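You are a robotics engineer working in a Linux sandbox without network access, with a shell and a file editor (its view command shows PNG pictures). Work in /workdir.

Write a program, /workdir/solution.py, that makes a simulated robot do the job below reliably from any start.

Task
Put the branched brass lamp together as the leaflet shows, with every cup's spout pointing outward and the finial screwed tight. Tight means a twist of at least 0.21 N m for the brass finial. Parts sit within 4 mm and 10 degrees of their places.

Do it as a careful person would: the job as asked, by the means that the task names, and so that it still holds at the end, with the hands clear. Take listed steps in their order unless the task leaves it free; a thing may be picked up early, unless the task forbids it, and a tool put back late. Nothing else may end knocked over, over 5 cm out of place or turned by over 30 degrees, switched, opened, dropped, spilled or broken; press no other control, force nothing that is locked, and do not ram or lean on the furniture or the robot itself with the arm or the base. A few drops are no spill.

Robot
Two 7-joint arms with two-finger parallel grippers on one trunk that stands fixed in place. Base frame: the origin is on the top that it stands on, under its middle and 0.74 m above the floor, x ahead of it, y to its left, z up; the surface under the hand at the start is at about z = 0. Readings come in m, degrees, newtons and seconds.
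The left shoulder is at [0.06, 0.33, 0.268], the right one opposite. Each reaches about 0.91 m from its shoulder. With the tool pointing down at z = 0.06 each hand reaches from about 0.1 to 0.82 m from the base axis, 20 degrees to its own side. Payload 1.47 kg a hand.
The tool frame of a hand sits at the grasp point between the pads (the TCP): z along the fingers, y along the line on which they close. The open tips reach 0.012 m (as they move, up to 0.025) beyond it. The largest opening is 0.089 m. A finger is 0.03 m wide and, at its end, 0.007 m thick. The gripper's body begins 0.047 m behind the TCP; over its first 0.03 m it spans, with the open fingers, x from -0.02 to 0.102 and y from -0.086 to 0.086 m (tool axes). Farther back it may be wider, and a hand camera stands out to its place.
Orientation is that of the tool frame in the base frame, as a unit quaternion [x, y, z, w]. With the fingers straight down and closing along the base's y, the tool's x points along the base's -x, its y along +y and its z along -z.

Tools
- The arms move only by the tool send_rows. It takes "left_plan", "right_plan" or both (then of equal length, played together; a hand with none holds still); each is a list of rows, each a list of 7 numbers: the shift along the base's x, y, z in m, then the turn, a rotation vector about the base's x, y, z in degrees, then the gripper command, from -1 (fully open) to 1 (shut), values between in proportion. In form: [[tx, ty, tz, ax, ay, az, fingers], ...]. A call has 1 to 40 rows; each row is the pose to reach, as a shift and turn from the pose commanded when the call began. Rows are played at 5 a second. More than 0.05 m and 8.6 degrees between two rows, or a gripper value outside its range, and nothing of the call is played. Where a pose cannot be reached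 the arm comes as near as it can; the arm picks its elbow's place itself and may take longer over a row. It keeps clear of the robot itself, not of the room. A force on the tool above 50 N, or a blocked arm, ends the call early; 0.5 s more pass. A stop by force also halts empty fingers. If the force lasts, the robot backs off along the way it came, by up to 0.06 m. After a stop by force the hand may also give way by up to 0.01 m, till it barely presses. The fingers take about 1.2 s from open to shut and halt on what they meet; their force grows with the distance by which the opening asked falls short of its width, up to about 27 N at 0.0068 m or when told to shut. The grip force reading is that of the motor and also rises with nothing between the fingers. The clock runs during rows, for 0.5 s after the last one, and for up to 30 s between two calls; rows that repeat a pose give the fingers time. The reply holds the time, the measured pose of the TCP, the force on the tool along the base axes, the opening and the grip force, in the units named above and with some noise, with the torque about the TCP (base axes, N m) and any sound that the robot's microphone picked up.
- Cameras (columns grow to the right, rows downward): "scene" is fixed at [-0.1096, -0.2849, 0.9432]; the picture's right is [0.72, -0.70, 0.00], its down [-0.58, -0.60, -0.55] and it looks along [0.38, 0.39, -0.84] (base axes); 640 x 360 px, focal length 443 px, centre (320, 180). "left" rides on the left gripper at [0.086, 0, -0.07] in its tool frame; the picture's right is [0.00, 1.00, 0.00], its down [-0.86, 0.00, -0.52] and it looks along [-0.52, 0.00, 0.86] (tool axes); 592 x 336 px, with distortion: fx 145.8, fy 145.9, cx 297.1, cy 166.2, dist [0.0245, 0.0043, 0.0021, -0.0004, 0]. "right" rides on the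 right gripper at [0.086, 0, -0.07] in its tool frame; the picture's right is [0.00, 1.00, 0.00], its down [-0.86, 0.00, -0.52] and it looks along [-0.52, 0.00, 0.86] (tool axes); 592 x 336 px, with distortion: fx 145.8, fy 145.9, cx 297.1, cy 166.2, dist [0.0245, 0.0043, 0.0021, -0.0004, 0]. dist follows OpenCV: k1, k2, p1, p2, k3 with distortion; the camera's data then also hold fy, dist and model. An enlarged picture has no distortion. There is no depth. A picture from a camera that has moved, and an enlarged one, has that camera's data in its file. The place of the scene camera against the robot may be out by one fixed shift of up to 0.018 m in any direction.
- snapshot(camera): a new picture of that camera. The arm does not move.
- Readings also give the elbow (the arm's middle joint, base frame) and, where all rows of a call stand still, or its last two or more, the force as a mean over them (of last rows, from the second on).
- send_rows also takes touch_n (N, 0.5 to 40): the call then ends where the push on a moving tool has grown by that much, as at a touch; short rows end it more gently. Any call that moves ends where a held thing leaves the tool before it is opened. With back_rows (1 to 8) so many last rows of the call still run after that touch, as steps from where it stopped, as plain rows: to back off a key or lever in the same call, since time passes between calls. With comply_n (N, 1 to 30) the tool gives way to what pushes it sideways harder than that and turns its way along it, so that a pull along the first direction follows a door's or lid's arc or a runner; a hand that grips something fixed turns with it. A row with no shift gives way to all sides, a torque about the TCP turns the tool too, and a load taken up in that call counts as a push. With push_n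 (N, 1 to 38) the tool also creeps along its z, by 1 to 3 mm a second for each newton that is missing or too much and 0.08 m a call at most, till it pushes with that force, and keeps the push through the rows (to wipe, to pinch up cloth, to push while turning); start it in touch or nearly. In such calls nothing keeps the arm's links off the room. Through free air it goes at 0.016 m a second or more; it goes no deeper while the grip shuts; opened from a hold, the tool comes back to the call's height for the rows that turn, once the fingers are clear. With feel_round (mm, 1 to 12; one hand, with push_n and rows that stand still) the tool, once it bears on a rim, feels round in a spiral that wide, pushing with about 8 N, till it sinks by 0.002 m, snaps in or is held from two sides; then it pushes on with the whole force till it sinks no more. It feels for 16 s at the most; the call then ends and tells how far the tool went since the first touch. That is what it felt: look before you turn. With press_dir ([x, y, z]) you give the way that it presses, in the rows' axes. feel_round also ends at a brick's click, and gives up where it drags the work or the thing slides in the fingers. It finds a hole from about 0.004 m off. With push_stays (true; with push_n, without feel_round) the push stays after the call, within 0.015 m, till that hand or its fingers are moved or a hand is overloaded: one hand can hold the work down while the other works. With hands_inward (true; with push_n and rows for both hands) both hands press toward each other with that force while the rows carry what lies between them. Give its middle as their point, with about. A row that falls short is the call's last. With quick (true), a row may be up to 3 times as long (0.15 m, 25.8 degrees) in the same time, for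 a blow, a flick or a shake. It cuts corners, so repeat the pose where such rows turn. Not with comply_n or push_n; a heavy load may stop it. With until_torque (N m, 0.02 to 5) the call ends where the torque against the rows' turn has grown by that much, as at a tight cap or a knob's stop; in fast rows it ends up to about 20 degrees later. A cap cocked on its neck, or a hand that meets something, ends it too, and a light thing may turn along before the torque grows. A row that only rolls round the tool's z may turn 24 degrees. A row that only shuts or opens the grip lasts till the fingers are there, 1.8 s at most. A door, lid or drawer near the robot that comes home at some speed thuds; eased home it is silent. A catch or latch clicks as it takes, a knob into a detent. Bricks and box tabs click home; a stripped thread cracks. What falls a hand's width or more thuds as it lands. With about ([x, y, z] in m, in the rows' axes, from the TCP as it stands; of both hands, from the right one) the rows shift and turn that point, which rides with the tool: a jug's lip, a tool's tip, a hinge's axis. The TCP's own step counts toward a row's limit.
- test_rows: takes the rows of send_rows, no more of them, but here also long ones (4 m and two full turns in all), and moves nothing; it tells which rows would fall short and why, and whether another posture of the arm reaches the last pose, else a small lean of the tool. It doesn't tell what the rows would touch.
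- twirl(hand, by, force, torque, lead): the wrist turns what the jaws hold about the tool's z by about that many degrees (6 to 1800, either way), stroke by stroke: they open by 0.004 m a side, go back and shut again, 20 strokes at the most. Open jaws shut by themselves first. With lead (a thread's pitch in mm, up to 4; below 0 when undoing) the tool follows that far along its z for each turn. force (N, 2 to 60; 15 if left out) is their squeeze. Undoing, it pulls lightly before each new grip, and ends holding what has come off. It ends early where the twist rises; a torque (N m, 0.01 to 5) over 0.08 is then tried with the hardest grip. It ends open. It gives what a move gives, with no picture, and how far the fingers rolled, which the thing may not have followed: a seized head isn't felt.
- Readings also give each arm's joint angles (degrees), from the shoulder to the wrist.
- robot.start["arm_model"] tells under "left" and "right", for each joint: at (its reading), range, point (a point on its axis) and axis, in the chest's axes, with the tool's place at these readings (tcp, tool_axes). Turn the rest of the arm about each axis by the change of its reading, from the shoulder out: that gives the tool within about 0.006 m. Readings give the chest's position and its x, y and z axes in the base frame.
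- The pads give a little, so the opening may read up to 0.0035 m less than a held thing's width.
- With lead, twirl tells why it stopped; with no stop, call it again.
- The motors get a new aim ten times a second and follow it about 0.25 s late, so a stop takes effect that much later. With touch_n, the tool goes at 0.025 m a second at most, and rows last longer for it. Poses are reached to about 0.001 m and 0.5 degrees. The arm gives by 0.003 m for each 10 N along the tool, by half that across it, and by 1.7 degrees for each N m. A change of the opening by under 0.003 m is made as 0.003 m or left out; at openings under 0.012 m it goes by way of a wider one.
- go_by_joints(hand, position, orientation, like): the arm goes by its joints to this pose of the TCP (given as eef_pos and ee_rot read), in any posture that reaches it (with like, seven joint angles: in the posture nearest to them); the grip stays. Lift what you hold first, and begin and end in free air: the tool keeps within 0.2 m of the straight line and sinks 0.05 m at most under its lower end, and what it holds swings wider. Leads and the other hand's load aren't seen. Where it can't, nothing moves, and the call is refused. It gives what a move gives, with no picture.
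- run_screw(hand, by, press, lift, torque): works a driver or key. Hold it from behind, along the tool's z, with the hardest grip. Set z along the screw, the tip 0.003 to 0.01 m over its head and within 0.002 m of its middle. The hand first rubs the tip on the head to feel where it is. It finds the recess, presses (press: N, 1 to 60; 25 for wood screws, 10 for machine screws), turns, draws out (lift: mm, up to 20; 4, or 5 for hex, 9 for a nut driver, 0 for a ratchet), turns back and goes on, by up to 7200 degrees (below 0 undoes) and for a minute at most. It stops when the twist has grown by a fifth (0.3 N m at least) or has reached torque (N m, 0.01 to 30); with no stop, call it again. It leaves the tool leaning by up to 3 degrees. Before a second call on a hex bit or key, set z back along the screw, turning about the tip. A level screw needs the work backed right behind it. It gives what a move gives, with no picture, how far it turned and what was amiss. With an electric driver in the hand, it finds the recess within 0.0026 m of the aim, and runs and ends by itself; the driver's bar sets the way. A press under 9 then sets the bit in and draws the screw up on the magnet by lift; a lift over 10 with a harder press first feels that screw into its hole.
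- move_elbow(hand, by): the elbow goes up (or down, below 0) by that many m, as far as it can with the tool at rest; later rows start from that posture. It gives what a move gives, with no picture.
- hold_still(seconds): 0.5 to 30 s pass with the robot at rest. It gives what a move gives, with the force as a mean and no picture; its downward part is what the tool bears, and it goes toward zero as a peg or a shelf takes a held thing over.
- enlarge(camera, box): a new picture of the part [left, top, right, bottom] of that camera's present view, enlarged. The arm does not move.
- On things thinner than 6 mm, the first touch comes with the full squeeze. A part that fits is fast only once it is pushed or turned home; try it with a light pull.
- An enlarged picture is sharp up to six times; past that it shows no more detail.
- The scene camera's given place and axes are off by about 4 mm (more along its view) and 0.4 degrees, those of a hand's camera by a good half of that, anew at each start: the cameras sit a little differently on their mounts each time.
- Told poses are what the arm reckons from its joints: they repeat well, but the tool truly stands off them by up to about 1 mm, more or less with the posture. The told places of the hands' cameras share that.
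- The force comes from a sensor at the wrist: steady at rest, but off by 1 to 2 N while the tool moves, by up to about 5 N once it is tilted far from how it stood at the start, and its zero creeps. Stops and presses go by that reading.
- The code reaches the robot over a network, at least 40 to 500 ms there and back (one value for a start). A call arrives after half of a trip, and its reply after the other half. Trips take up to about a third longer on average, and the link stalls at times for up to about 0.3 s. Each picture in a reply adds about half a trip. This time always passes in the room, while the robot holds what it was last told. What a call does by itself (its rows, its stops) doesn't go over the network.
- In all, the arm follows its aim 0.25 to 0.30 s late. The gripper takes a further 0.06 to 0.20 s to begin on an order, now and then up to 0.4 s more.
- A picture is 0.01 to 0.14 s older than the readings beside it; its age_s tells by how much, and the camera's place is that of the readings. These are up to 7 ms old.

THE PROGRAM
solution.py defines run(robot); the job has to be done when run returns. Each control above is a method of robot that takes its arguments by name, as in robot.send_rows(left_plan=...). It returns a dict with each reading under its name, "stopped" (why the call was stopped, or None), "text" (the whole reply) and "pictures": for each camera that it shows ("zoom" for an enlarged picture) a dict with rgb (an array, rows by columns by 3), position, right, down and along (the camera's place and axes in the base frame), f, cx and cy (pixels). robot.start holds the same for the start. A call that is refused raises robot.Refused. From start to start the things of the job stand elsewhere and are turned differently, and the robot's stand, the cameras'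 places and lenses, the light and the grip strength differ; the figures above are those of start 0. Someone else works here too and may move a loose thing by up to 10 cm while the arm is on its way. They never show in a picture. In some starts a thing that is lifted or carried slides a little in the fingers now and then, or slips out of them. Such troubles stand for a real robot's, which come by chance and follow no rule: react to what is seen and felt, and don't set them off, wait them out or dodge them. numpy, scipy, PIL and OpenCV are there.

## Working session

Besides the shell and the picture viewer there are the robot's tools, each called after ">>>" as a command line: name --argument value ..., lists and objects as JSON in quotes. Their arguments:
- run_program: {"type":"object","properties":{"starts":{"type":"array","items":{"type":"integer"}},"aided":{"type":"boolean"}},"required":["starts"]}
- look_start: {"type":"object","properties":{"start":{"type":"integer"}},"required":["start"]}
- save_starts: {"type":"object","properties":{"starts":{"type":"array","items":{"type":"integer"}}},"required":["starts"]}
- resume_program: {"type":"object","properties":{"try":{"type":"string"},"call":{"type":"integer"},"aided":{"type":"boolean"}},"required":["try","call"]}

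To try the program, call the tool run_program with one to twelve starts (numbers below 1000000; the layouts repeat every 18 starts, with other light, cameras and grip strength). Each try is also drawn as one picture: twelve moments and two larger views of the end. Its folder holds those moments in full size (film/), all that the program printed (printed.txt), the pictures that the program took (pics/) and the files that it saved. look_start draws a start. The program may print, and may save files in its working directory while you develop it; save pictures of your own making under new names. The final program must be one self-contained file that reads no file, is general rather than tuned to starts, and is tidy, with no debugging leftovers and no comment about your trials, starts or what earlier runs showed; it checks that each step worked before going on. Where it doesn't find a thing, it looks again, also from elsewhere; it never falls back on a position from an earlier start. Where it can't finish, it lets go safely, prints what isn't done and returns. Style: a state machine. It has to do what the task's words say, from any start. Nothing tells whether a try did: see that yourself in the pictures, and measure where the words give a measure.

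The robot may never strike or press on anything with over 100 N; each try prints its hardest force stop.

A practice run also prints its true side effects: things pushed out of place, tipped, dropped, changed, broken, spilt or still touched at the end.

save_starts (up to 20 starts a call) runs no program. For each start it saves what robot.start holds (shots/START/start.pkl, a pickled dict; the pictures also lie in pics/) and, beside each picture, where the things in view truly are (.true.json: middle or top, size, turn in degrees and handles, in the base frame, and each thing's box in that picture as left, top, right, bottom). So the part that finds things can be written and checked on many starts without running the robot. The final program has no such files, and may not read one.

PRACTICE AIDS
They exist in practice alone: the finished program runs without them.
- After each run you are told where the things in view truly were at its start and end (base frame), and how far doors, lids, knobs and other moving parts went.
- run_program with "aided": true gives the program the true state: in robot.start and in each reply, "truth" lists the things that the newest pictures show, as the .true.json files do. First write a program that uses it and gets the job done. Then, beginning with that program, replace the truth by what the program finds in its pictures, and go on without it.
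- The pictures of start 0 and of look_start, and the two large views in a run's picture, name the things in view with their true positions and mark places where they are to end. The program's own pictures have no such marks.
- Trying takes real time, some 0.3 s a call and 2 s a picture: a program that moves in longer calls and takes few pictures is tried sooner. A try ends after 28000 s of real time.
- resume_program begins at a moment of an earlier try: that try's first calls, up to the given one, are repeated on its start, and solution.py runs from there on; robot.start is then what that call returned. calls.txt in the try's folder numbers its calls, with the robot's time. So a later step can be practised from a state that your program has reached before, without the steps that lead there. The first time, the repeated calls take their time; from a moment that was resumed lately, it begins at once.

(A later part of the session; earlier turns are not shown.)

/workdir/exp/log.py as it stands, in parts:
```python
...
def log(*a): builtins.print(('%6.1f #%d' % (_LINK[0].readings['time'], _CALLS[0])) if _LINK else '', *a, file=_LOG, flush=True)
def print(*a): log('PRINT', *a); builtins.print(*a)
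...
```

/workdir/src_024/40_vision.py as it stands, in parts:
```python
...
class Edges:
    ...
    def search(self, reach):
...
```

>>> run_program --starts '[54,55,57,58,59,60,61,62,63,64,65,66]'

```text
start 54: the program ran to its end; ended at 1503 s after 974 calls; force stops 0; side effects: none; picture: runs/026_start54/film.png
truly, at the start (base frame, m): brass lamp foot middle [0.304, 0.118, 0.118], turned -111.0 degrees; thick brass stem middle [0.435, 0.32, 0.029], turned -90.0 degrees; brass hub middle [0.438, 0.415, 0.014], turned -90.0 degrees; slim brass stem middle [0.438, 0.505, 0.034], turned -90.0 degrees; wide brass ring middle [0.33, 0.312, 0.011], turned -90.0 degrees; brass oil dish middle [0.422, -0.1, 0.016], turned -90.0 degrees; small brass bead middle [0.438, -0.205, 0.012], turned -90.0 degrees; lamp arm middle [0.239, -0.29, 0.014], turned 158.0 degrees; oil cup middle [0.26, -0.145, 0.02], turned 0.0 degrees; lamp arm middle [0.44, -0.018, 0.018], turned 178.0 degrees; oil cup middle [0.26, -0.072, 0.02], turned 0.0 degrees; lamp arm middle [0.337, -0.279, 0.035], turned 84.0 degrees; oil cup middle [0.327, -0.11, 0.02], turned 0.0 degrees; lamp arm middle [0.458, 0.228, 0.018], turned -109.0 degrees; oil cup middle [0.26, 0.385, 0.02], turned 0.0 degrees; lamp arm middle [0.348, 0.614, 0.009], turned -39.0 degrees
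truly, at the end (base frame, m): brass lamp foot middle [0.304, 0.118, 0.118], turned -111.0 degrees; thick brass stem middle [0.304, 0.118, 0.065], turned -152.0 degrees; brass hub middle [0.304, 0.118, 0.1], turned -166.0 degrees; slim brass stem middle [0.304, 0.118, 0.14], turned -92.0 degrees; wide brass ring middle [0.304, 0.119, 0.177], turned -173.0 degrees; brass oil dish middle [0.304, 0.118, 0.196], turned -96.0 degrees; small brass bead middle [0.304, 0.119, 0.216], turned -72.0 degrees; lamp arm middle [0.261, 0.163, 0.116], turned 134.0 degrees; oil cup middle [0.203, 0.093, 0.139], turned -164.0 degrees; lamp arm middle [0.287, 0.058, 0.116], turned -106.0 degrees; oil cup middle [0.405, 0.143, 0.139], turned 16.0 degrees; lamp arm middle [0.322, 0.178, 0.116], turned 74.0 degrees; oil cup middle [0.333, 0.217, 0.139], turned 73.0 degrees; lamp arm middle [0.347, 0.073, 0.116], turned -46.0 degrees; oil cup middle [0.232, 0.193, 0.139], turned 134.0 degrees; lamp arm middle [0.243, 0.103, 0.116], turned -166.0 degrees
The lamp is put together and its finial is tight.

start 55: the program ran to its end; ended at 1167 s after 829 calls; force stops 0; side effects: none; picture: runs/026_start55/film.png
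truly, at the start (base frame, m): brass lamp foot middle [0.295, -0.07, 0.118], turned -55.0 degrees; thick brass stem middle [0.435, 0.12, 0.029], turned -90.0 degrees; brass hub middle [0.438, 0.215, 0.014], turned -90.0 degrees; slim brass stem middle [0.438, 0.305, 0.034], turned -90.0 degrees; wide brass ring middle [0.33, 0.112, 0.011], turned -90.0 degrees; brass oil dish middle [0.398, -0.293, 0.016], turned -86.0 degrees; small brass bead middle [0.422, -0.397, 0.012], turned -86.0 degrees; lamp arm middle [0.525, -0.427, 0.018], turned 147.0 degrees; oil cup middle [0.24, -0.35, 0.02], turned 4.0 degrees; lamp arm middle [0.268, -0.519, 0.021], turned 149.0 degrees; oil cup middle [0.235, -0.277, 0.02], turned 4.0 degrees; lamp arm middle [0.382, -0.56, 0.018], turned -125.0 degrees; oil cup middle [0.304, -0.31, 0.02], turned 4.0 degrees; lamp arm middle [0.225, 0.364, 0.027], turned -112.0 degrees; oil cup middle [0.26, 0.185, 0.02], turned 0.0 degrees; lamp arm middle [0.531, 0.291, 0.018], turned 151.0 degrees
truly, at the end (base frame, m): brass lamp foot middle [0.295, -0.07, 0.118], turned -55.0 degrees; thick brass stem middle [0.296, -0.07, 0.065], turned 0.0 degrees; brass hub middle [0.295, -0.071, 0.1], turned -78.0 degrees; slim brass stem middle [0.296, -0.07, 0.14], turned -138.0 degrees; wide brass ring middle [0.296, -0.07, 0.177], turned -117.0 degrees; brass oil dish middle [0.296, -0.07, 0.196], turned -96.0 degrees; small brass bead middle [0.296, -0.07, 0.216], turned 22.0 degrees; lamp arm middle [0.281, -0.01, 0.116], turned 102.0 degrees; oil cup middle [0.196, -0.038, 0.139], turned 164.0 degrees; lamp arm middle [0.248, -0.112, 0.116], turned -138.0 degrees; lamp arm middle [0.235, -0.051, 0.116], turned 162.0 degrees; oil cup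 middle [0.273, 0.031, 0.139], turned 102.0 degrees; lamp arm middle [0.308, -0.132, 0.116], turned -78.0 degrees; oil cup middle [0.218, -0.14, 0.139], turned -138.0 degrees; lamp arm middle [0.341, -0.029, 0.116], turned 42.0 degrees; oil cup middle [0.316, -0.172, 0.139], turned -78.0 degrees
The lamp is put together and its finial is tight.

start 57: the program ran to its end; ended at 1412 s after 847 calls; force stops 0; side effects: none; picture: runs/026_start57/film.png
truly, at the start (base frame, m): brass lamp foot middle [0.328, -0.012, 0.118], turned -83.0 degrees; thick brass stem middle [0.442, 0.158, 0.029], turned -88.0 degrees; brass hub middle [0.442, 0.253, 0.014], turned -88.0 degrees; slim brass stem middle [0.439, 0.343, 0.034], turned -88.0 degrees; wide brass ring middle [0.338, 0.147, 0.011], turned -88.0 degrees; brass oil dish middle [0.381, -0.231, 0.016], turned -83.0 degrees; small brass bead middle [0.409, -0.333, 0.012], turned -83.0 degrees; lamp arm middle [0.366, -0.506, 0.009], turned -19.0 degrees; oil cup middle [0.226, -0.295, 0.02], turned 7.0 degrees; lamp arm middle [0.292, -0.39, 0.034], turned -83.0 degrees; oil cup middle [0.217, -0.223, 0.02], turned 7.0 degrees; lamp arm middle [0.51, -0.408, 0.018], turned -141.0 degrees; oil cup middle [0.288, -0.252, 0.02], turned 7.0 degrees; lamp arm middle [0.506, 0.426, 0.018], turned -165.0 degrees; oil cup middle [0.266, 0.217, 0.02], turned 2.0 degrees; lamp arm middle [0.189, 0.356, 0.019], turned -166.0 degrees
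truly, at the end (base frame, m): brass lamp foot middle [0.328, -0.012, 0.118], turned -83.0 degrees; thick brass stem middle [0.328, -0.012, 0.065], turned -72.0 degrees; brass hub middle [0.327, -0.012, 0.1], turned -105.0 degrees; slim brass stem middle [0.327, -0.012, 0.14], turned -89.0 degrees; wide brass ring middle [0.328, -0.012, 0.177], turned 142.0 degrees; brass oil dish middle [0.328, -0.012, 0.196], turned -81.0 degrees; small brass bead middle [0.328, -0.012, 0.216], turned -7.0 degrees; lamp arm middle [0.283, 0.032, 0.116], turned 135.0 degrees; oil cup middle [0.254, 0.062, 0.139], turned 135.0 degrees; lamp arm middle [0.371, -0.057, 0.116], turned -45.0 degrees; oil cup middle [0.227, -0.038, 0.139], turned -165.0 degrees; lamp arm middle [0.388, 0.003, 0.116], turned 15.0 degrees; oil cup middle [0.355, 0.088, 0.139], turned 73.0 degrees; lamp arm middle [0.344, 0.048, 0.116], turned 75.0 degrees; oil cup middle [0.299, -0.112, 0.139], turned -104.0 degrees; lamp arm middle [0.267, -0.028, 0.116], turned -165.0 degrees
The lamp is put together and its finial is tight.

start 58: the program ran to its end; ended at 1685 s after 1014 calls; force stops 0; side effects: none; picture: runs/026_start58/film.png
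truly, at the start (base frame, m): brass lamp foot middle [0.309, 0.018, 0.118], turned -90.0 degrees; thick brass stem middle [0.366, 0.202, 0.029], turned -96.0 degrees; brass hub middle [0.38, 0.296, 0.014], turned -96.0 degrees; slim brass stem middle [0.39, 0.385, 0.034], turned -96.0 degrees; wide brass ring middle [0.261, 0.206, 0.011], turned -96.0 degrees; brass oil dish middle [0.36, -0.173, 0.016], turned -93.0 degrees; small brass bead middle [0.371, -0.279, 0.012], turned -93.0 degrees; lamp arm middle [0.175, -0.307, 0.032], turned -67.0 degrees; oil cup middle [0.196, -0.209, 0.02], turned -3.0 degrees; lamp arm middle [0.246, -0.314, 0.034], turned -93.0 degrees; oil cup middle [0.2, -0.136, 0.02], turned -3.0 degrees; lamp arm middle [0.431, -0.415, 0.018], turned 14.0 degrees; oil cup middle [0.265, -0.178, 0.02], turned -3.0 degrees; lamp arm middle [0.216, 0.387, 0.034], turned 84.0 degrees; oil cup middle [0.2, 0.286, 0.02], turned -6.0 degrees; lamp arm middle [0.361, 0.401, 0.013], turned 63.0 degrees
truly, at the end (base frame, m): brass lamp foot middle [0.309, 0.018, 0.118], turned -90.0 degrees; thick brass stem middle [0.31, 0.018, 0.065], turned -23.0 degrees; brass hub middle [0.31, 0.017, 0.1], turned -106.0 degrees; slim brass stem middle [0.31, 0.018, 0.14], turned -100.0 degrees; brass oil dish middle [0.31, 0.018, 0.196], turned -22.0 degrees; small brass bead middle [0.309, 0.018, 0.216], turned -113.0 degrees; lamp arm middle [0.292, -0.043, 0.116], turned -106.0 degrees; oil cup middle [0.338, 0.117, 0.139], turned 73.0 degrees; oil cup middle [0.41, 0.042, 0.139], turned 15.0 degrees; lamp arm middle [0.327, 0.077, 0.116], turned 74.0 degrees; oil cup middle [0.381, -0.057, 0.139], turned -46.0 degrees; oil cup middle [0.238, 0.092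, 0.139], turned 132.0 degrees; lamp arm middle [0.249, 0.002, 0.116], turned -166.0 degrees; oil cup middle [0.281, -0.082, 0.139], turned -108.0 degrees; lamp arm middle [0.266, 0.062, 0.116], turned 134.0 degrees; oil cup middle [0.209, -0.008, 0.139], turned -167.0 degrees
set_down: go_by_joints was refused: it found no way there; nothing moved
The lamp is put together and its finial is tight.

start 59: the program ran to its end; ended at 1335 s after 1007 calls; force stops 0; side effects: none; picture: runs/026_start59/film.png
truly, at the start (base frame, m): brass lamp foot middle [0.308, 0.04, 0.118], turned -70.0 degrees; thick brass stem middle [0.434, 0.265, 0.029], turned -88.0 degrees; brass hub middle [0.434, 0.36, 0.014], turned -88.0 degrees; slim brass stem middle [0.431, 0.45, 0.034], turned -88.0 degrees; wide brass ring middle [0.33, 0.253, 0.011], turned -88.0 degrees; brass oil dish middle [0.422, -0.15, 0.016], turned -90.0 degrees; small brass bead middle [0.438, -0.255, 0.012], turned -90.0 degrees; lamp arm middle [0.536, -0.283, 0.018], turned 128.0 degrees; oil cup middle [0.26, -0.195, 0.02], turned 0.0 degrees; lamp arm middle [0.247, -0.304, 0.025], turned 58.0 degrees; oil cup middle [0.26, -0.122, 0.02], turned 0.0 degrees; lamp arm middle [0.438, -0.007, 0.018], turned -92.0 degrees; oil cup middle [0.327, -0.16, 0.02], turned 0.0 degrees; lamp arm middle [0.284, 0.511, 0.018], turned 2.0 degrees; oil cup middle [0.257, 0.324, 0.02], turned 2.0 degrees; lamp arm middle [0.418, 0.548, 0.018], turned -53.0 degrees
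truly, at the end (base frame, m): brass lamp foot middle [0.308, 0.04, 0.118], turned -70.0 degrees; thick brass stem middle [0.309, 0.039, 0.065], turned 3.0 degrees; brass hub middle [0.307, 0.04, 0.1], turned -90.0 degrees; slim brass stem middle [0.307, 0.04, 0.14], turned -85.0 degrees; wide brass ring middle [0.309, 0.04, 0.177], turned -107.0 degrees; brass oil dish middle [0.308, 0.04, 0.196], turned -52.0 degrees; small brass bead middle [0.308, 0.04, 0.216], turned -60.0 degrees; lamp arm middle [0.307, 0.102, 0.116], turned 90.0 degrees; oil cup middle [0.308, 0.143, 0.139], turned 90.0 degrees; lamp arm middle [0.362, 0.071, 0.116], turned 30.0 degrees; oil cup middle [0.397, 0.091, 0.139], turned 28.0 degrees; lamp arm middle [0.307, -0.023, 0.116], turned -90.0 degrees; oil cup middle [0.397, -0.013, 0.139], turned -30.0 degrees; lamp arm middle [0.361, 0.008, 0.116], turned -30.0 degrees; oil cup middle [0.218, 0.093, 0.139], turned 150.0 degrees; lamp arm middle [0.254, 0.071, 0.116], turned 150.0 degrees
let_go: the cup sits askew
pick: the fingers missed the ring
The lamp is put together and its finial is tight.

start 60: the program ran to its end; ended at 1663 s after 1035 calls; force stops 0; side effects: none; picture: runs/026_start60/film.png
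truly, at the start (base frame, m): brass lamp foot middle [0.28, 0.015, 0.118], turned -106.0 degrees; thick brass stem middle [0.386, 0.218, 0.029], turned -90.0 degrees; brass hub middle [0.389, 0.313, 0.014], turned -90.0 degrees; slim brass stem middle [0.389, 0.403, 0.034], turned -90.0 degrees; wide brass ring middle [0.281, 0.21, 0.011], turned -90.0 degrees; brass oil dish middle [0.372, -0.196, 0.016], turned -88.0 degrees; small brass bead middle [0.392, -0.3, 0.012], turned -88.0 degrees; lamp arm middle [0.129, -0.19, 0.018], turned -95.0 degrees; oil cup middle [0.212, -0.247, 0.02], turned 2.0 degrees; lamp arm middle [0.485, -0.373, 0.018], turned -79.0 degrees; oil cup middle [0.209, -0.174, 0.02], turned 2.0 degrees; lamp arm middle [0.207, -0.434, 0.022], turned -47.0 degrees; oil cup middle [0.278, -0.209, 0.02], turned 2.0 degrees; lamp arm middle [0.174, 0.473, 0.018], turned 11.0 degrees; oil cup middle [0.212, 0.283, 0.02], turned 0.0 degrees; lamp arm middle [0.466, 0.448, 0.018], turned -106.0 degrees
truly, at the end (base frame, m): brass lamp foot middle [0.28, 0.015, 0.118], turned -106.0 degrees; thick brass stem middle [0.28, 0.015, 0.065], turned -14.0 degrees; brass hub middle [0.28, 0.015, 0.1], turned -72.0 degrees; slim brass stem middle [0.28, 0.014, 0.14], turned -90.0 degrees; wide brass ring middle [0.28, 0.015, 0.177], turned -153.0 degrees; brass oil dish middle [0.28, 0.014, 0.196], turned -81.0 degrees; small brass bead middle [0.28, 0.015, 0.216], turned 3.0 degrees; lamp arm middle [0.322, 0.061, 0.116], turned 48.0 degrees; oil cup middle [0.179, 0.035, 0.139], turned 169.0 degrees; lamp arm middle [0.341, 0.002, 0.116], turned -12.0 degrees; oil cup middle [0.349, 0.092, 0.139], turned 50.0 degrees; lamp arm middle [0.26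, 0.074, 0.116], turned 108.0 degrees; oil cup middle [0.247, 0.113, 0.139], turned 108.0 degrees; lamp arm middle [0.239, -0.032, 0.116], turned -132.0 degrees; oil cup middle [0.211, -0.063, 0.139], turned -129.0 degrees; lamp arm middle [0.219, 0.027, 0.116], turned 168.0 degrees
choose: no arm is in sight
choose: no arm is in sight
carry: go_by_joints was refused: it found no way there; nothing moved
The lamp is put together and its finial is tight.

start 61: the program ran to its end; ended at 1491 s after 863 calls; force stops 0; side effects: none; picture: runs/026_start61/film.png
truly, at the start (base frame, m): brass lamp foot middle [0.357, 0.094, 0.118], turned -85.0 degrees; thick brass stem middle [0.435, 0.27, 0.029], turned -90.0 degrees; brass hub middle [0.438, 0.365, 0.014], turned -90.0 degrees; slim brass stem middle [0.438, 0.455, 0.034], turned -90.0 degrees; wide brass ring middle [0.33, 0.262, 0.011], turned -90.0 degrees; brass oil dish middle [0.398, -0.115, 0.016], turned -81.0 degrees; small brass bead middle [0.431, -0.216, 0.012], turned -81.0 degrees; lamp arm middle [0.267, -0.284, 0.034], turned -81.0 degrees; oil cup middle [0.246, -0.185, 0.02], turned 9.0 degrees; lamp arm middle [0.316, -0.276, 0.034], turned -81.0 degrees; oil cup middle [0.234, -0.113, 0.02], turned 9.0 degrees; lamp arm middle [0.52, -0.221, 0.009], turned -100.0 degrees; oil cup middle [0.306, -0.14, 0.02], turned 9.0 degrees; lamp arm middle [0.267, 0.471, 0.035], turned -93.0 degrees; oil cup middle [0.26, 0.335, 0.02], turned 0.0 degrees; lamp arm middle [0.176, 0.451, 0.018], turned -131.0 degrees
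truly, at the end (base frame, m): brass lamp foot middle [0.357, 0.094, 0.118], turned -85.0 degrees; thick brass stem middle [0.356, 0.094, 0.065], turned -135.0 degrees; brass hub middle [0.356, 0.094, 0.1], turned -104.0 degrees; slim brass stem middle [0.357, 0.094, 0.14], turned -99.0 degrees; wide brass ring middle [0.357, 0.094, 0.177], turned 179.0 degrees; brass oil dish middle [0.356, 0.095, 0.196], turned -51.0 degrees; small brass bead middle [0.356, 0.095, 0.216], turned -82.0 degrees; lamp arm middle [0.417, 0.111, 0.116], turned 16.0 degrees; oil cup middle [0.282, 0.167, 0.139], turned 136.0 degrees; lamp arm middle [0.401, 0.051, 0.116], turned -44.0 degrees; oil cup middle [0.382, 0.195, 0.139], turned 76.0 degrees; lamp arm middle [0.312, 0.138, 0.116], turned 136.0 degrees; oil cup middle [0.331, -0.006, 0.139], turned -103.0 degrees; lamp arm middle [0.341, 0.034, 0.116], turned -104.0 degrees; oil cup middle [0.257, 0.066, 0.139], turned -164.0 degrees; lamp arm middle [0.296, 0.078, 0.116], turned -164.0 degrees
The lamp is put together and its finial is tight.

start 62: the program ran to its end; ended at 1357 s after 877 calls; force stops 0; side effects: none; picture: runs/026_start62/film.png
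truly, at the start (base frame, m): brass lamp foot middle [0.362, 0.072, 0.118], turned -85.0 degrees; thick brass stem middle [0.435, 0.27, 0.029], turned -90.0 degrees; brass hub middle [0.438, 0.365, 0.014], turned -90.0 degrees; slim brass stem middle [0.438, 0.455, 0.034], turned -90.0 degrees; wide brass ring middle [0.33, 0.262, 0.011], turned -90.0 degrees; brass oil dish middle [0.426, -0.144, 0.016], turned -87.0 degrees; small brass bead middle [0.447, -0.248, 0.012], turned -87.0 degrees; lamp arm middle [0.258, -0.357, 0.021], turned 117.0 degrees; oil cup middle [0.267, -0.197, 0.02], turned 3.0 degrees; lamp arm middle [0.327, -0.303, 0.025], turned 105.0 degrees; oil cup middle [0.264, -0.124, 0.02], turned 3.0 degrees; lamp arm middle [0.54, -0.334, 0.018], turned -34.0 degrees; oil cup middle [0.332, -0.159, 0.02], turned 3.0 degrees; lamp arm middle [0.28, 0.477, 0.018], turned 68.0 degrees; oil cup middle [0.26, 0.335, 0.02], turned 0.0 degrees; lamp arm middle [0.505, 0.452, 0.018], turned 107.0 degrees
truly, at the end (base frame, m): brass lamp foot middle [0.362, 0.073, 0.118], turned -85.0 degrees; thick brass stem middle [0.362, 0.073, 0.065], turned 1.0 degrees; brass hub middle [0.361, 0.073, 0.1], turned -180.0 degrees; slim brass stem middle [0.362, 0.073, 0.14], turned -71.0 degrees; wide brass ring middle [0.362, 0.074, 0.177], turned -141.0 degrees; brass oil dish middle [0.362, 0.074, 0.196], turned -96.0 degrees; small brass bead middle [0.362, 0.074, 0.216], turned -72.0 degrees; lamp arm middle [0.392, 0.127, 0.116], turned 60.0 degrees; oil cup middle [0.257, 0.073, 0.139], turned -179.0 degrees; lamp arm middle [0.33, 0.127, 0.116], turned 120.0 degrees; oil cup middle [0.413, -0.017, 0.139], turned -59.0 degrees; lamp arm middle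 [0.33, 0.019, 0.116], turned -120.0 degrees; oil cup middle [0.309, 0.163, 0.139], turned 119.0 degrees; lamp arm middle [0.392, 0.019, 0.116], turned -60.0 degrees; oil cup middle [0.31, -0.017, 0.139], turned -120.0 degrees; lamp arm middle [0.424, 0.074, 0.116], turned 0.0 degrees
The lamp is put together and its finial is tight.

start 63: the program ran to its end; ended at 1542 s after 823 calls; force stops 0; side effects: none; picture: runs/026_start63/film.png
truly, at the start (base frame, m): brass lamp foot middle [0.327, 0.071, 0.118], turned -74.0 degrees; thick brass stem middle [0.435, 0.241, 0.029], turned -93.0 degrees; brass hub middle [0.443, 0.336, 0.014], turned -93.0 degrees; slim brass stem middle [0.448, 0.426, 0.034], turned -93.0 degrees; wide brass ring middle [0.329, 0.239, 0.011], turned -93.0 degrees; brass oil dish middle [0.426, -0.142, 0.016], turned -90.0 degrees; small brass bead middle [0.442, -0.247, 0.012], turned -90.0 degrees; lamp arm middle [0.205, -0.246, 0.018], turned -95.0 degrees; oil cup middle [0.265, -0.188, 0.02], turned 0.0 degrees; lamp arm middle [0.291, -0.361, 0.028], turned -167.0 degrees; oil cup middle [0.265, -0.115, 0.02], turned 0.0 degrees; lamp arm middle [0.4, -0.415, 0.018], turned 13.0 degrees; oil cup middle [0.332, -0.153, 0.02], turned 0.0 degrees; lamp arm middle [0.274, 0.417, 0.034], turned 87.0 degrees; oil cup middle [0.264, 0.316, 0.02], turned -3.0 degrees; lamp arm middle [0.2, 0.475, 0.019], turned 161.0 degrees
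truly, at the end (base frame, m): brass lamp foot middle [0.327, 0.071, 0.118], turned -74.0 degrees; thick brass stem middle [0.328, 0.071, 0.065], turned -19.0 degrees; brass hub middle [0.327, 0.071, 0.1], turned -30.0 degrees; slim brass stem middle [0.327, 0.071, 0.14], turned -93.0 degrees; wide brass ring middle [0.328, 0.071, 0.177], turned -157.0 degrees; brass oil dish middle [0.328, 0.071, 0.196], turned -97.0 degrees; small brass bead middle [0.328, 0.072, 0.216], turned -76.0 degrees; lamp arm middle [0.381, 0.04, 0.116], turned -30.0 degrees; oil cup middle [0.237, 0.123, 0.139], turned 149.0 degrees; lamp arm middle [0.273, 0.04, 0.116], turned -150.0 degrees; oil cup middle [0.417, 0.123, 0.139], turned 31.0 degrees; lamp arm middle [0.273, 0.102, 0.116], turned 150.0 degrees; oil cup middle [0.327, 0.175, 0.139], turned 88.0 degrees; lamp arm middle [0.381, 0.102, 0.116], turned 30.0 degrees; oil cup middle [0.237, 0.02, 0.139], turned -150.0 degrees; lamp arm middle [0.327, 0.134, 0.116], turned 90.0 degrees
The lamp is put together and its finial is tight.

start 64: the program ran to its end; ended at 1835 s after 1182 calls; force stops 0; side effects: none; picture: runs/026_start64/film.png
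truly, at the start (base frame, m): brass lamp foot middle [0.246, 0.139, 0.118], turned -71.0 degrees; thick brass stem middle [0.391, 0.313, 0.029], turned -87.0 degrees; brass hub middle [0.388, 0.408, 0.014], turned -87.0 degrees; slim brass stem middle [0.383, 0.498, 0.034], turned -87.0 degrees; wide brass ring middle [0.286, 0.299, 0.011], turned -87.0 degrees; brass oil dish middle [0.357, -0.061, 0.016], turned -86.0 degrees; small brass bead middle [0.38, -0.165, 0.012], turned -86.0 degrees; lamp arm middle [0.409, 0.055, 0.018], turned 89.0 degrees; oil cup middle [0.199, -0.117, 0.02], turned 4.0 degrees; lamp arm middle [0.26, -0.215, 0.034], turned -86.0 degrees; oil cup middle [0.194, -0.044, 0.02], turned 4.0 degrees; lamp arm middle [0.464, -0.146, 0.018], turned -93.0 degrees; oil cup middle [0.263, -0.078, 0.02], turned 4.0 degrees; lamp arm middle [0.147, 0.522, 0.011], turned 155.0 degrees; oil cup middle [0.212, 0.367, 0.02], turned 3.0 degrees; lamp arm middle [0.261, 0.472, 0.034], turned 93.0 degrees
truly, at the end (base frame, m): brass lamp foot middle [0.246, 0.139, 0.118], turned -71.0 degrees; thick brass stem middle [0.245, 0.14, 0.065], turned 154.0 degrees; brass hub middle [0.246, 0.14, 0.1], turned -107.0 degrees; slim brass stem middle [0.246, 0.139, 0.14], turned -104.0 degrees; wide brass ring middle [0.245, 0.139, 0.177], turned -177.0 degrees; brass oil dish middle [0.246, 0.14, 0.196], turned -81.0 degrees; small brass bead middle [0.246, 0.14, 0.216], turned -85.0 degrees; lamp arm middle [0.307, 0.154, 0.116], turned 13.0 degrees; oil cup middle [0.175, 0.216, 0.139], turned 132.0 degrees; lamp arm middle [0.227, 0.08, 0.116], turned -107.0 degrees; oil cup middle [0.347, 0.163, 0.139], turned 12.0 degrees; lamp arm middle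 [0.185, 0.126, 0.116], turned -167.0 degrees; oil cup middle [0.215, 0.041, 0.139], turned -107.0 degrees; lamp arm middle [0.203, 0.186, 0.116], turned 133.0 degrees; oil cup middle [0.145, 0.117, 0.139], turned -168.0 degrees; lamp arm middle [0.289, 0.095, 0.116], turned -47.0 degrees
plug: the arm does not go in
let_go: the cup sits askew
The lamp is put together and its finial is tight.

start 65: the program ran to its end; ended at 1631 s after 1166 calls; force stops 0; side effects: none; picture: runs/026_start65/film.png
truly, at the start (base frame, m): brass lamp foot middle [0.361, 0.054, 0.118], turned -54.0 degrees; thick brass stem middle [0.422, 0.244, 0.029], turned -93.0 degrees; brass hub middle [0.43, 0.339, 0.014], turned -93.0 degrees; slim brass stem middle [0.434, 0.429, 0.034], turned -93.0 degrees; wide brass ring middle [0.316, 0.242, 0.011], turned -93.0 degrees; brass oil dish middle [0.415, -0.134, 0.016], turned -86.0 degrees; small brass bead middle [0.438, -0.237, 0.012], turned -86.0 degrees; lamp arm middle [0.282, -0.366, 0.018], turned 1.0 degrees; oil cup middle [0.256, -0.189, 0.02], turned 4.0 degrees; lamp arm middle [0.436, -0.363, 0.022], turned -164.0 degrees; oil cup middle [0.252, -0.116, 0.02], turned 4.0 degrees; lamp arm middle [0.279, -0.286, 0.016], turned 168.0 degrees; oil cup middle [0.321, -0.15, 0.02], turned 4.0 degrees; lamp arm middle [0.181, 0.448, 0.019], turned 169.0 degrees; oil cup middle [0.25, 0.318, 0.02], turned -3.0 degrees; lamp arm middle [0.377, 0.532, 0.018], turned -132.0 degrees
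truly, at the end (base frame, m): brass lamp foot middle [0.361, 0.054, 0.118], turned -54.0 degrees; thick brass stem middle [0.361, 0.054, 0.065], turned -36.0 degrees; brass hub middle [0.361, 0.054, 0.1], turned -90.0 degrees; slim brass stem middle [0.361, 0.054, 0.14], turned -91.0 degrees; wide brass ring middle [0.361, 0.054, 0.177], turned -142.0 degrees; brass oil dish middle [0.362, 0.054, 0.196], turned -41.0 degrees; small brass bead middle [0.362, 0.055, 0.216], turned -71.0 degrees; lamp arm middle [0.36, 0.117, 0.116], turned 90.0 degrees; oil cup middle [0.36, 0.158, 0.139], turned 88.0 degrees; lamp arm middle [0.361, -0.008, 0.116], turned -90.0 degrees; oil cup middle [0.451, 0.003, 0.139], turned -30.0 degrees; lamp arm middle [0.306, 0.085, 0.116], turned 150.0 degrees; oil cup middle [0.27, 0.105, 0.139], turned 151.0 degrees; lamp arm middle [0.415, 0.023, 0.116], turned -30.0 degrees; oil cup middle [0.271, 0.002, 0.139], turned -149.0 degrees; lamp arm middle [0.307, 0.023, 0.116], turned -150.0 degrees
the arm is not where it was put
pick: the arm slipped
set_down: go_by_joints was refused: it found no way there; nothing moved
The lamp is put together and its finial is tight.

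start 66: the program ran to its end; ended at 1370 s after 1009 calls; force stops 0; side effects: none; picture: runs/026_start66/film.png
truly, at the start (base frame, m): brass lamp foot middle [0.336, 0.062, 0.118], turned -86.0 degrees; thick brass stem middle [0.432, 0.257, 0.029], turned -88.0 degrees; brass hub middle [0.432, 0.352, 0.014], turned -88.0 degrees; slim brass stem middle [0.43, 0.442, 0.034], turned -88.0 degrees; wide brass ring middle [0.327, 0.246, 0.011], turned -88.0 degrees; brass oil dish middle [0.422, -0.15, 0.016], turned -90.0 degrees; small brass bead middle [0.438, -0.255, 0.012], turned -90.0 degrees; lamp arm middle [0.26, -0.345, 0.03], turned 75.0 degrees; oil cup middle [0.26, -0.195, 0.02], turned 0.0 degrees; lamp arm middle [0.315, -0.297, 0.034], turned -90.0 degrees; oil cup middle [0.26, -0.122, 0.02], turned 0.0 degrees; lamp arm middle [0.172, -0.272, 0.009], turned -16.0 degrees; oil cup middle [0.327, -0.16, 0.02], turned 0.0 degrees; lamp arm middle [0.293, 0.509, 0.011], turned 64.0 degrees; oil cup middle [0.255, 0.317, 0.02], turned 2.0 degrees; lamp arm middle [0.414, 0.522, 0.019], turned 122.0 degrees
truly, at the end (base frame, m): brass lamp foot middle [0.336, 0.062, 0.118], turned -86.0 degrees; thick brass stem middle [0.336, 0.062, 0.065], turned -12.0 degrees; brass hub middle [0.336, 0.062, 0.1], turned 17.0 degrees; slim brass stem middle [0.337, 0.062, 0.14], turned -81.0 degrees; wide brass ring middle [0.336, 0.062, 0.177], turned -153.0 degrees; brass oil dish middle [0.337, 0.062, 0.196], turned -96.0 degrees; small brass bead middle [0.337, 0.062, 0.216], turned -60.0 degrees; lamp arm middle [0.29, 0.104, 0.116], turned 137.0 degrees; oil cup middle [0.259, 0.132, 0.139], turned 137.0 degrees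; lamp arm middle [0.382, 0.02, 0.116], turned -43.0 degrees; oil cup middle [0.435, 0.093, 0.139], turned 18.0 degrees; lamp arm middle [0.276, 0.043, 0.116], turned -163.0 degrees; oil cup middle [0.359, 0.163, 0.139], turned 73.0 degrees; lamp arm middle [0.395, 0.081, 0.116], turned 17.0 degrees; oil cup middle [0.237, 0.031, 0.139], turned -164.0 degrees; lamp arm middle [0.322, 0.001, 0.116], turned -103.0 degrees
pick: the arm slipped
The lamp is put together and its finial is tight.
```

```bash
cd /workdir && cp -r src src_026; cat > t20.py <<'E'
import glob,re,collections,sys,numpy as np
D=collections.defaultdict(list)
for f in sorted(glob.glob('runs/%s*/log.txt'%sys.argv[1])):
    kind=None
    for l in open(f):
        m=re.search(r'STATE (plug|thread) (\w+) ([a-z ]+) \d+ cpu',l)
        if m: kind=m.group(3); cur=[]; D[kind].append((f[5:16],l.split()[1],cur))
        m=re.search(r' entry off \[([^\]]*)\].* short (\S+)',l)
        if m: cur.append(float(m.group(1).split()[2]))
for k,v in D.items():
    print(k,len(v))
    for a in v:
        if len(a[2])>1: print('   ',*a)
E
python3 t20.py 026; for s in 59 64; do echo == $s; grep -E '^ *[0-9]+\.[0-9] #' runs/026_start$s/log.txt | grep -v ' find ' | grep -B32 -A2 'askew' | grep -v call | cut -c1-170; done
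```

```text
thick stem 12
    026_start58 #116 [-3.3, -1.7, -7.8]
    026_start64 #113 [-2.4, -1.6, -1.3, -1.2, -2.1, -7.8]
hub 12
slim stem 12
arm 77
    026_start54 #395 [1.0, -7.3]
    026_start55 #348 [-0.3, -7.3]
    026_start58 #350 [0.2, -1.2, -8.6]
    026_start58 #426 [-0.4, -8.4]
    026_start58 #530 [0.2, -7.6]
    026_start59 #347 [1.4, -6.8]
    026_start60 #309 [-0.7, -8.7]
    026_start61 #453 [-1.0, -7.9]
    026_start62 #421 [-0.9, -7.9]
    026_start63 #235 [-0.6, -8.2]
    026_start64 #384 [0.0, -1.4, 0.7, 0.2, -0.4, 0.4, -7.4]
    026_start64 #501 [-1.5, -3.3, -1.5, 0.0, 0.7, -0.6, -1.1, 0.6, 0.7, 0.6, 0.8, 1.0, 1.2, 0.8, 1.3, 1.0, 0.8, 0.9, 1.5]
    026_start64 #674 [-1.3, -7.4]
    026_start65 #486 [-2.5, -7.2]
    026_start66 #208 [-0.9, -0.6, -8.4]
    026_start66 #324 [-3.6, -8.0]
    026_start66 #364 [-0.8, -7.6]
    026_start66 #553 [1.1, -8.2]
cup 74
    026_start54 #686 [-3.0, -8.0]
    026_start64 #885 [-3.1, -8.1]
ring 12
    026_start54 #719 [-2.7, -4.0, -3.1, -3.2, -7.6]
    026_start55 #602 [-2.4, -1.0, -0.7, -1.3, -2.1, -8.1]
    026_start58 #740 [-2.5, -1.8, -1.4, -2.4, -8.0]
    026_start60 #808 [-2.2, -2.4, -2.5, -1.7, -7.7]
    026_start64 #923 [-3.0, -1.2, -1.4, -1.3, -2.0, -8.5]
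    026_start66 #784 [-1.4, -0.9, -1.4, -2.4, -5.1]
dish 12
    026_start62 #682 [-2.6, -1.3, -1.3, -7.4]
bead 12
    026_start58 #825 [-4.2, -2.6, -2.7, -2.9, -8.1]
finial 15
== 59
 611.3 #506    fit cup [84] found 0.80 n 175 [ 315.5 -162.    20.1] moved [-10.9  -3.2  -0.3] [  -0.3   -0.4 -161.8]
 611.3 #506    fit cup [84] found 0.81 n 178 [ 316.9 -164.4   20. ] moved [-9.6 -5.6 -0.4] [  -0.3   -0.2 -125. ]
 611.3 #506    fit cup [84] found 0.71 n 195 [ 319.  -165.3   20. ] moved [-7.4 -6.5 -0.3] [ -0.3  -0.1 -95.7]
 611.3 #506    fit cup [84] found 0.66 n 197 [ 323.2 -164.2   20.5] moved [-3.2 -5.5  0.2] [ -0.2   0.1 -50.2]
 611.3 #506    fit cup [84] found 0.91 n 188 [ 324.8 -160.5   20.4] moved [-1.7 -1.7  0. ] [-0.1  0.3  0.6]
 611.3 #506    fit tray [84] found 0.89 n 218 [ 347.7 -230.7   13.4] moved [-2.8 -1.7  0.6] [-0.2  0.3  0.4]
 611.3 #506    fit dish [84] found 1.00 n 45 [ 423.2 -147.8   16.1] moved [-0.4 -4.3 -0.1] [ 0.  -0.   0.3]
 611.3 #506    fit cup [84] found 0.92 n 125 [ 257.  -196.2   19.7] moved [-2.8 -2.7 -0.3] [ 0.  -0.1 -0.1]
 619.3 #511    regard cup 85 found 0.96 n 183 grip [-0.3  0.1 15.6] moved [-0.2  0.1  0.8] [1.5 0.2 3.3] w 39.7
 619.3 #511 STATE carry right cup 11 cpu 0.7 
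 623.2 #513 STATE plug right cup 11 cpu 0.1 price 0.2 lean 23 az -11 q [ 35.  15.   1. 108.  17.  73.  40.]
 623.2 #515    fit foot [86] found 0.91 n 86 [304.5  39.4 118.1] moved [-4.2 -2.4  0.1] [-0.1  0.  -0. ]
 625.0 #518    regard cup 87 found 0.97 n 189 grip [-0.2  0.  15.5] moved [ 0.  -0.1 -0.1] [ 0.5 -0.4  1. ] w 39.7
 625.0 #518    fit arm [87] found 0.98 n 135 [358.2   8.  116.9] moved [-0.5 -1.5 -0.3] [ 0.2  0.2 -0.6]
 626.3 #521    regard cup 88 found 0.97 n 190 grip [-0.2  0.  15.5] moved [-0. -0.  0.] [ 0.1 -0.   0.1] w 39.7
 626.3 #521    fit arm [87, 88] found 0.96 n 265 [358.1   8.  116.9] moved [-0.2  0.  -0. ] [-0.  0.  0.]
 630.9 #524    entry off [-0.7 -0.4 -8.2] [ 0.3  0.1 -0.2] short -0.3 F [ 1.1  0.3 -1.1] M [-0.09  0.07  0.05]
 632.5 #525    seated off [ 0.3  0.4 -1.2] [ 0.3  0.1 -0.2] short 0.0 F [1.  0.4 1. ] M [-0.11  0.06  0.05]
 632.5 #525 STATE let_go right cup 11 cpu 0.3 
 635.5 #528    fit cup [89] found 0.88 n 202 [394.6 -12.8 139.9] moved [ 2.2 -0.9 -0.2] [ 0.1  0.4 -0.9]
 635.5 #528    fit cup [89] found 0.89 n 201 [394.7 -12.1 139.8] moved [ 2.4 -0.2 -0.4] [0.2 0.8 7.8]
 635.5 #528    fit cup [89] found 0.83 n 197 [394.6 -11.5 139.6] moved [ 2.2  0.4 -0.6] [ 0.3  0.5 14.9]
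 635.5 #528    fit cup [89] found 0.71 n 209 [393.9  -7.4 139.6] moved [ 1.6  4.5 -0.5] [ 0.6  0.4 65.6]
 635.5 #528    fit cup [89] found 0.71 n 215 [392.8  -5.9 140. ] moved [ 0.4  6.  -0.1] [ 0.6  0.3 91.2]
 635.5 #528    fit cup [89] found 0.73 n 204 [389.2  -5.5 140. ] moved [-3.1  6.4 -0.2] [  0.9   0.2 134.5]
 635.5 #528    fit cup [89] found 0.74 n 202 [386.5  -7.4 139.4] moved [-5.8  4.5 -0.7] [  0.9   0.1 170.2]
 635.5 #528    fit cup [89] found 0.78 n 200 [386.1  -8.4 139.4] moved [-6.2  3.5 -0.7] [  -0.9    0.2 -175.5]
 635.5 #528    fit cup [89] found 0.76 n 200 [385.9  -8.8 139.5] moved [-6.4  3.1 -0.7] [  -0.8    0.5 -168.6]
 635.5 #528    fit cup [89] found 0.68 n 202 [385.8 -12.3 139.6] moved [-6.5 -0.4 -0.5] [  -0.6    0.6 -124.9]
 635.5 #528    fit cup [89] found 0.69 n 206 [386.7 -13.6 139.8] moved [-5.7 -1.7 -0.4] [  -0.4    0.7 -105.8]
 635.5 #528    fit cup [89] found 0.63 n 218 [390.8 -15.1 139.8] moved [-1.6 -3.2 -0.4] [ -0.2   0.7 -52.4]
 635.5 #528    fit cup [89] found 0.83 n 207 [393.6 -12.9 139.4] moved [ 1.3 -1.  -0.8] [-0.   0.6 -5.2]
 635.5 #528 PRINT let_go: the cup sits askew
 635.5 #528 STATE choose right cup 11 cpu 0.3 
 635.5 #528 STATE pick right cup 11 cpu 0.3 price 0.1 lean 11 az 23 q [ 42.  10.   0. 114.   4.  66.  17.] at [394.7 -12.1 139.8] tilt 1 hold 0
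== 64
1111.9 #796    fit cup [133] found 0.89 n 171 [270.6 362.9  19.7] moved [-8.2 -2.4 -0.3] [  -0.7    0.1 -146.9]
1111.9 #796    fit cup [133] found 0.86 n 189 [272.3 361.2  20. ] moved [-6.6 -4.1  0. ] [  -0.6    0.1 -119.5]
1111.9 #796    fit cup [133] found 0.85 n 183 [274.  360.8  20. ] moved [-4.8 -4.5  0. ] [ -0.5   0.1 -96.5]
1111.9 #796    fit cup [133] found 0.85 n 175 [277.3 362.3  19.9] moved [-1.6 -3.  -0.1] [ -0.3  -0.  -48.6]
1111.9 #796    fit cup [133] found 0.95 n 171 [278.7 365.2  19.9] moved [-0.1 -0.1 -0. ] [-0.   0.  -6.8]
1111.9 #796    fit tray [133] found 0.91 n 232 [298.8 407.5  12.8] moved [-0.2  0.1  0. ] [ 0.3  0.3 -0.3]
1111.9 #796    fit cup [133] found 0.94 n 126 [211.2 366.7  19.3] moved [-0.5  0.7 -0.5] [-0.  -0.1 -1. ]
1111.9 #796    fit ring [133] found 0.90 n 146 [287.3 298.3  12.1] moved [1.1 0.2 0.3] [ 0.   0.2 -0.2]
1121.7 #801    regard cup 134 found 0.90 n 210 grip [-0.6 -0.1 16.4] moved [-0.4 -0.1  1.3] [-0.2 -0.2 -0.3] w 41.2
1121.7 #801 STATE carry left cup 13 cpu 0.7 
1127.4 #803 STATE plug left cup 13 cpu 0.2 price 0.8 lean 22 az 42 q [  9. -33.  -3. 157.  17.  71.  42.]
1127.4 #805    fit foot [135] found 0.96 n 77 [245.2 137.1 118. ] moved [-1.2 -3.8 -0. ] [ 0.  0. -0.]
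1130.3 #808    regard cup 136 found 0.97 n 211 grip [-0.5 -0.1 16.2] moved [ 0.1  0.1 -0.2] [-0.  -0.2 -0.2] w 41.2
1130.3 #808    fit arm [136] found 0.96 n 143 [263.4 198.  116.4] moved [-1.1  0.8 -0.9] [-0.6 -0.  -0.3]
1132.7 #811    regard cup 137 found 0.96 n 211 grip [-0.6 -0.1 16.2] moved [-0.1 -0.   0. ] [ 0.1 -0.1  0. ] w 41.2
1132.7 #811    fit arm [136, 137] found 0.97 n 285 [263.3 197.8 116.1] moved [-0.1 -0.2 -0.2] [ 0.1 -0.1  0.1]
1139.0 #814    entry off [ 0.1  0.2 -8.2] [0.4 0.1 0.2] short -0.1 F [ 0.3  0.9 -1.5] M [-0.18  0.09  0.01]
1140.9 #815    seated off [ 0.1  0.3 -0.8] [0.4 0.1 0.2] short 0.0 F [0.2 1.4 0.2] M [-0.21  0.08  0.02]
1140.9 #815 STATE let_go left cup 13 cpu 0.4 
1144.7 #818    fit cup [138] found 0.83 n 199 [275.9 237.7 138.8] moved [ 1.1  1.9 -0.5] [-0.2  0.   1.8]
1144.7 #818    fit cup [138] found 0.85 n 197 [276.8 237.6 138.9] moved [ 2.1  1.8 -0.4] [-0.4  0.2 -8.4]
1144.7 #818    fit cup [138] found 0.83 n 201 [275.7 237.6 138.6] moved [ 1.   1.8 -0.7] [-0.3  0.2  2.2]
1144.7 #818    fit cup [138] found 0.60 n 226 [271.3 236.7 138.8] moved [-3.5  0.9 -0.4] [-0.2  0.3 60.2]
1144.7 #818    fit cup [138] found 0.68 n 205 [270.1 233.4 139.2] moved [-4.7 -2.4 -0. ] [ -0.1   0.4 108. ]
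1144.7 #818    fit cup [138] found 0.71 n 203 [270.5 231.  138.5] moved [-4.2 -4.8 -0.7] [ -0.2   0.4 134.2]
1144.7 #818    fit cup [138] found 0.70 n 206 [270.9 230.6 138.5] moved [-3.9 -5.2 -0.7] [ -0.2   0.5 141.4]
1144.7 #818    fit cup [138] found 0.75 n 205 [273.2 229.  138.4] moved [-1.6 -6.8 -0.9] [  0.3   0.3 178.7]
1144.7 #818    fit cup [138] found 0.73 n 205 [275.8 228.6 138.8] moved [ 1.  -7.2 -0.4] [  -0.3   -0.4 -151.1]
1144.7 #818    fit cup [138] found 0.69 n 218 [278.2 229.8 139.1] moved [ 3.4 -6.  -0.1] [  -0.4   -0.2 -121.7]
1144.7 #818    fit cup [138] found 0.73 n 206 [279.3 232.7 138.6] moved [ 4.5 -3.1 -0.6] [ -0.3  -0.3 -76.6]
1144.7 #818    fit cup [138] found 0.72 n 201 [278.9 234.8 138.6] moved [ 4.2 -1.  -0.6] [ -0.3  -0.2 -51.5]
1144.7 #818    fit cup [138] found 0.83 n 197 [277.8 236.4 138.6] moved [ 3.   0.6 -0.7] [ -0.3  -0.1 -27.2]
1144.7 #818 PRINT let_go: the cup sits askew
1144.7 #818 STATE choose left cup 13 cpu 0.4 
1144.7 #818 STATE pick left cup 13 cpu 0.9 price 1.3 lean 20 az 20 q [ 15. -28.  -2. 153.  11.  73.  28.] at [276.8 237.6 138.9] tilt 0 hold 0
```

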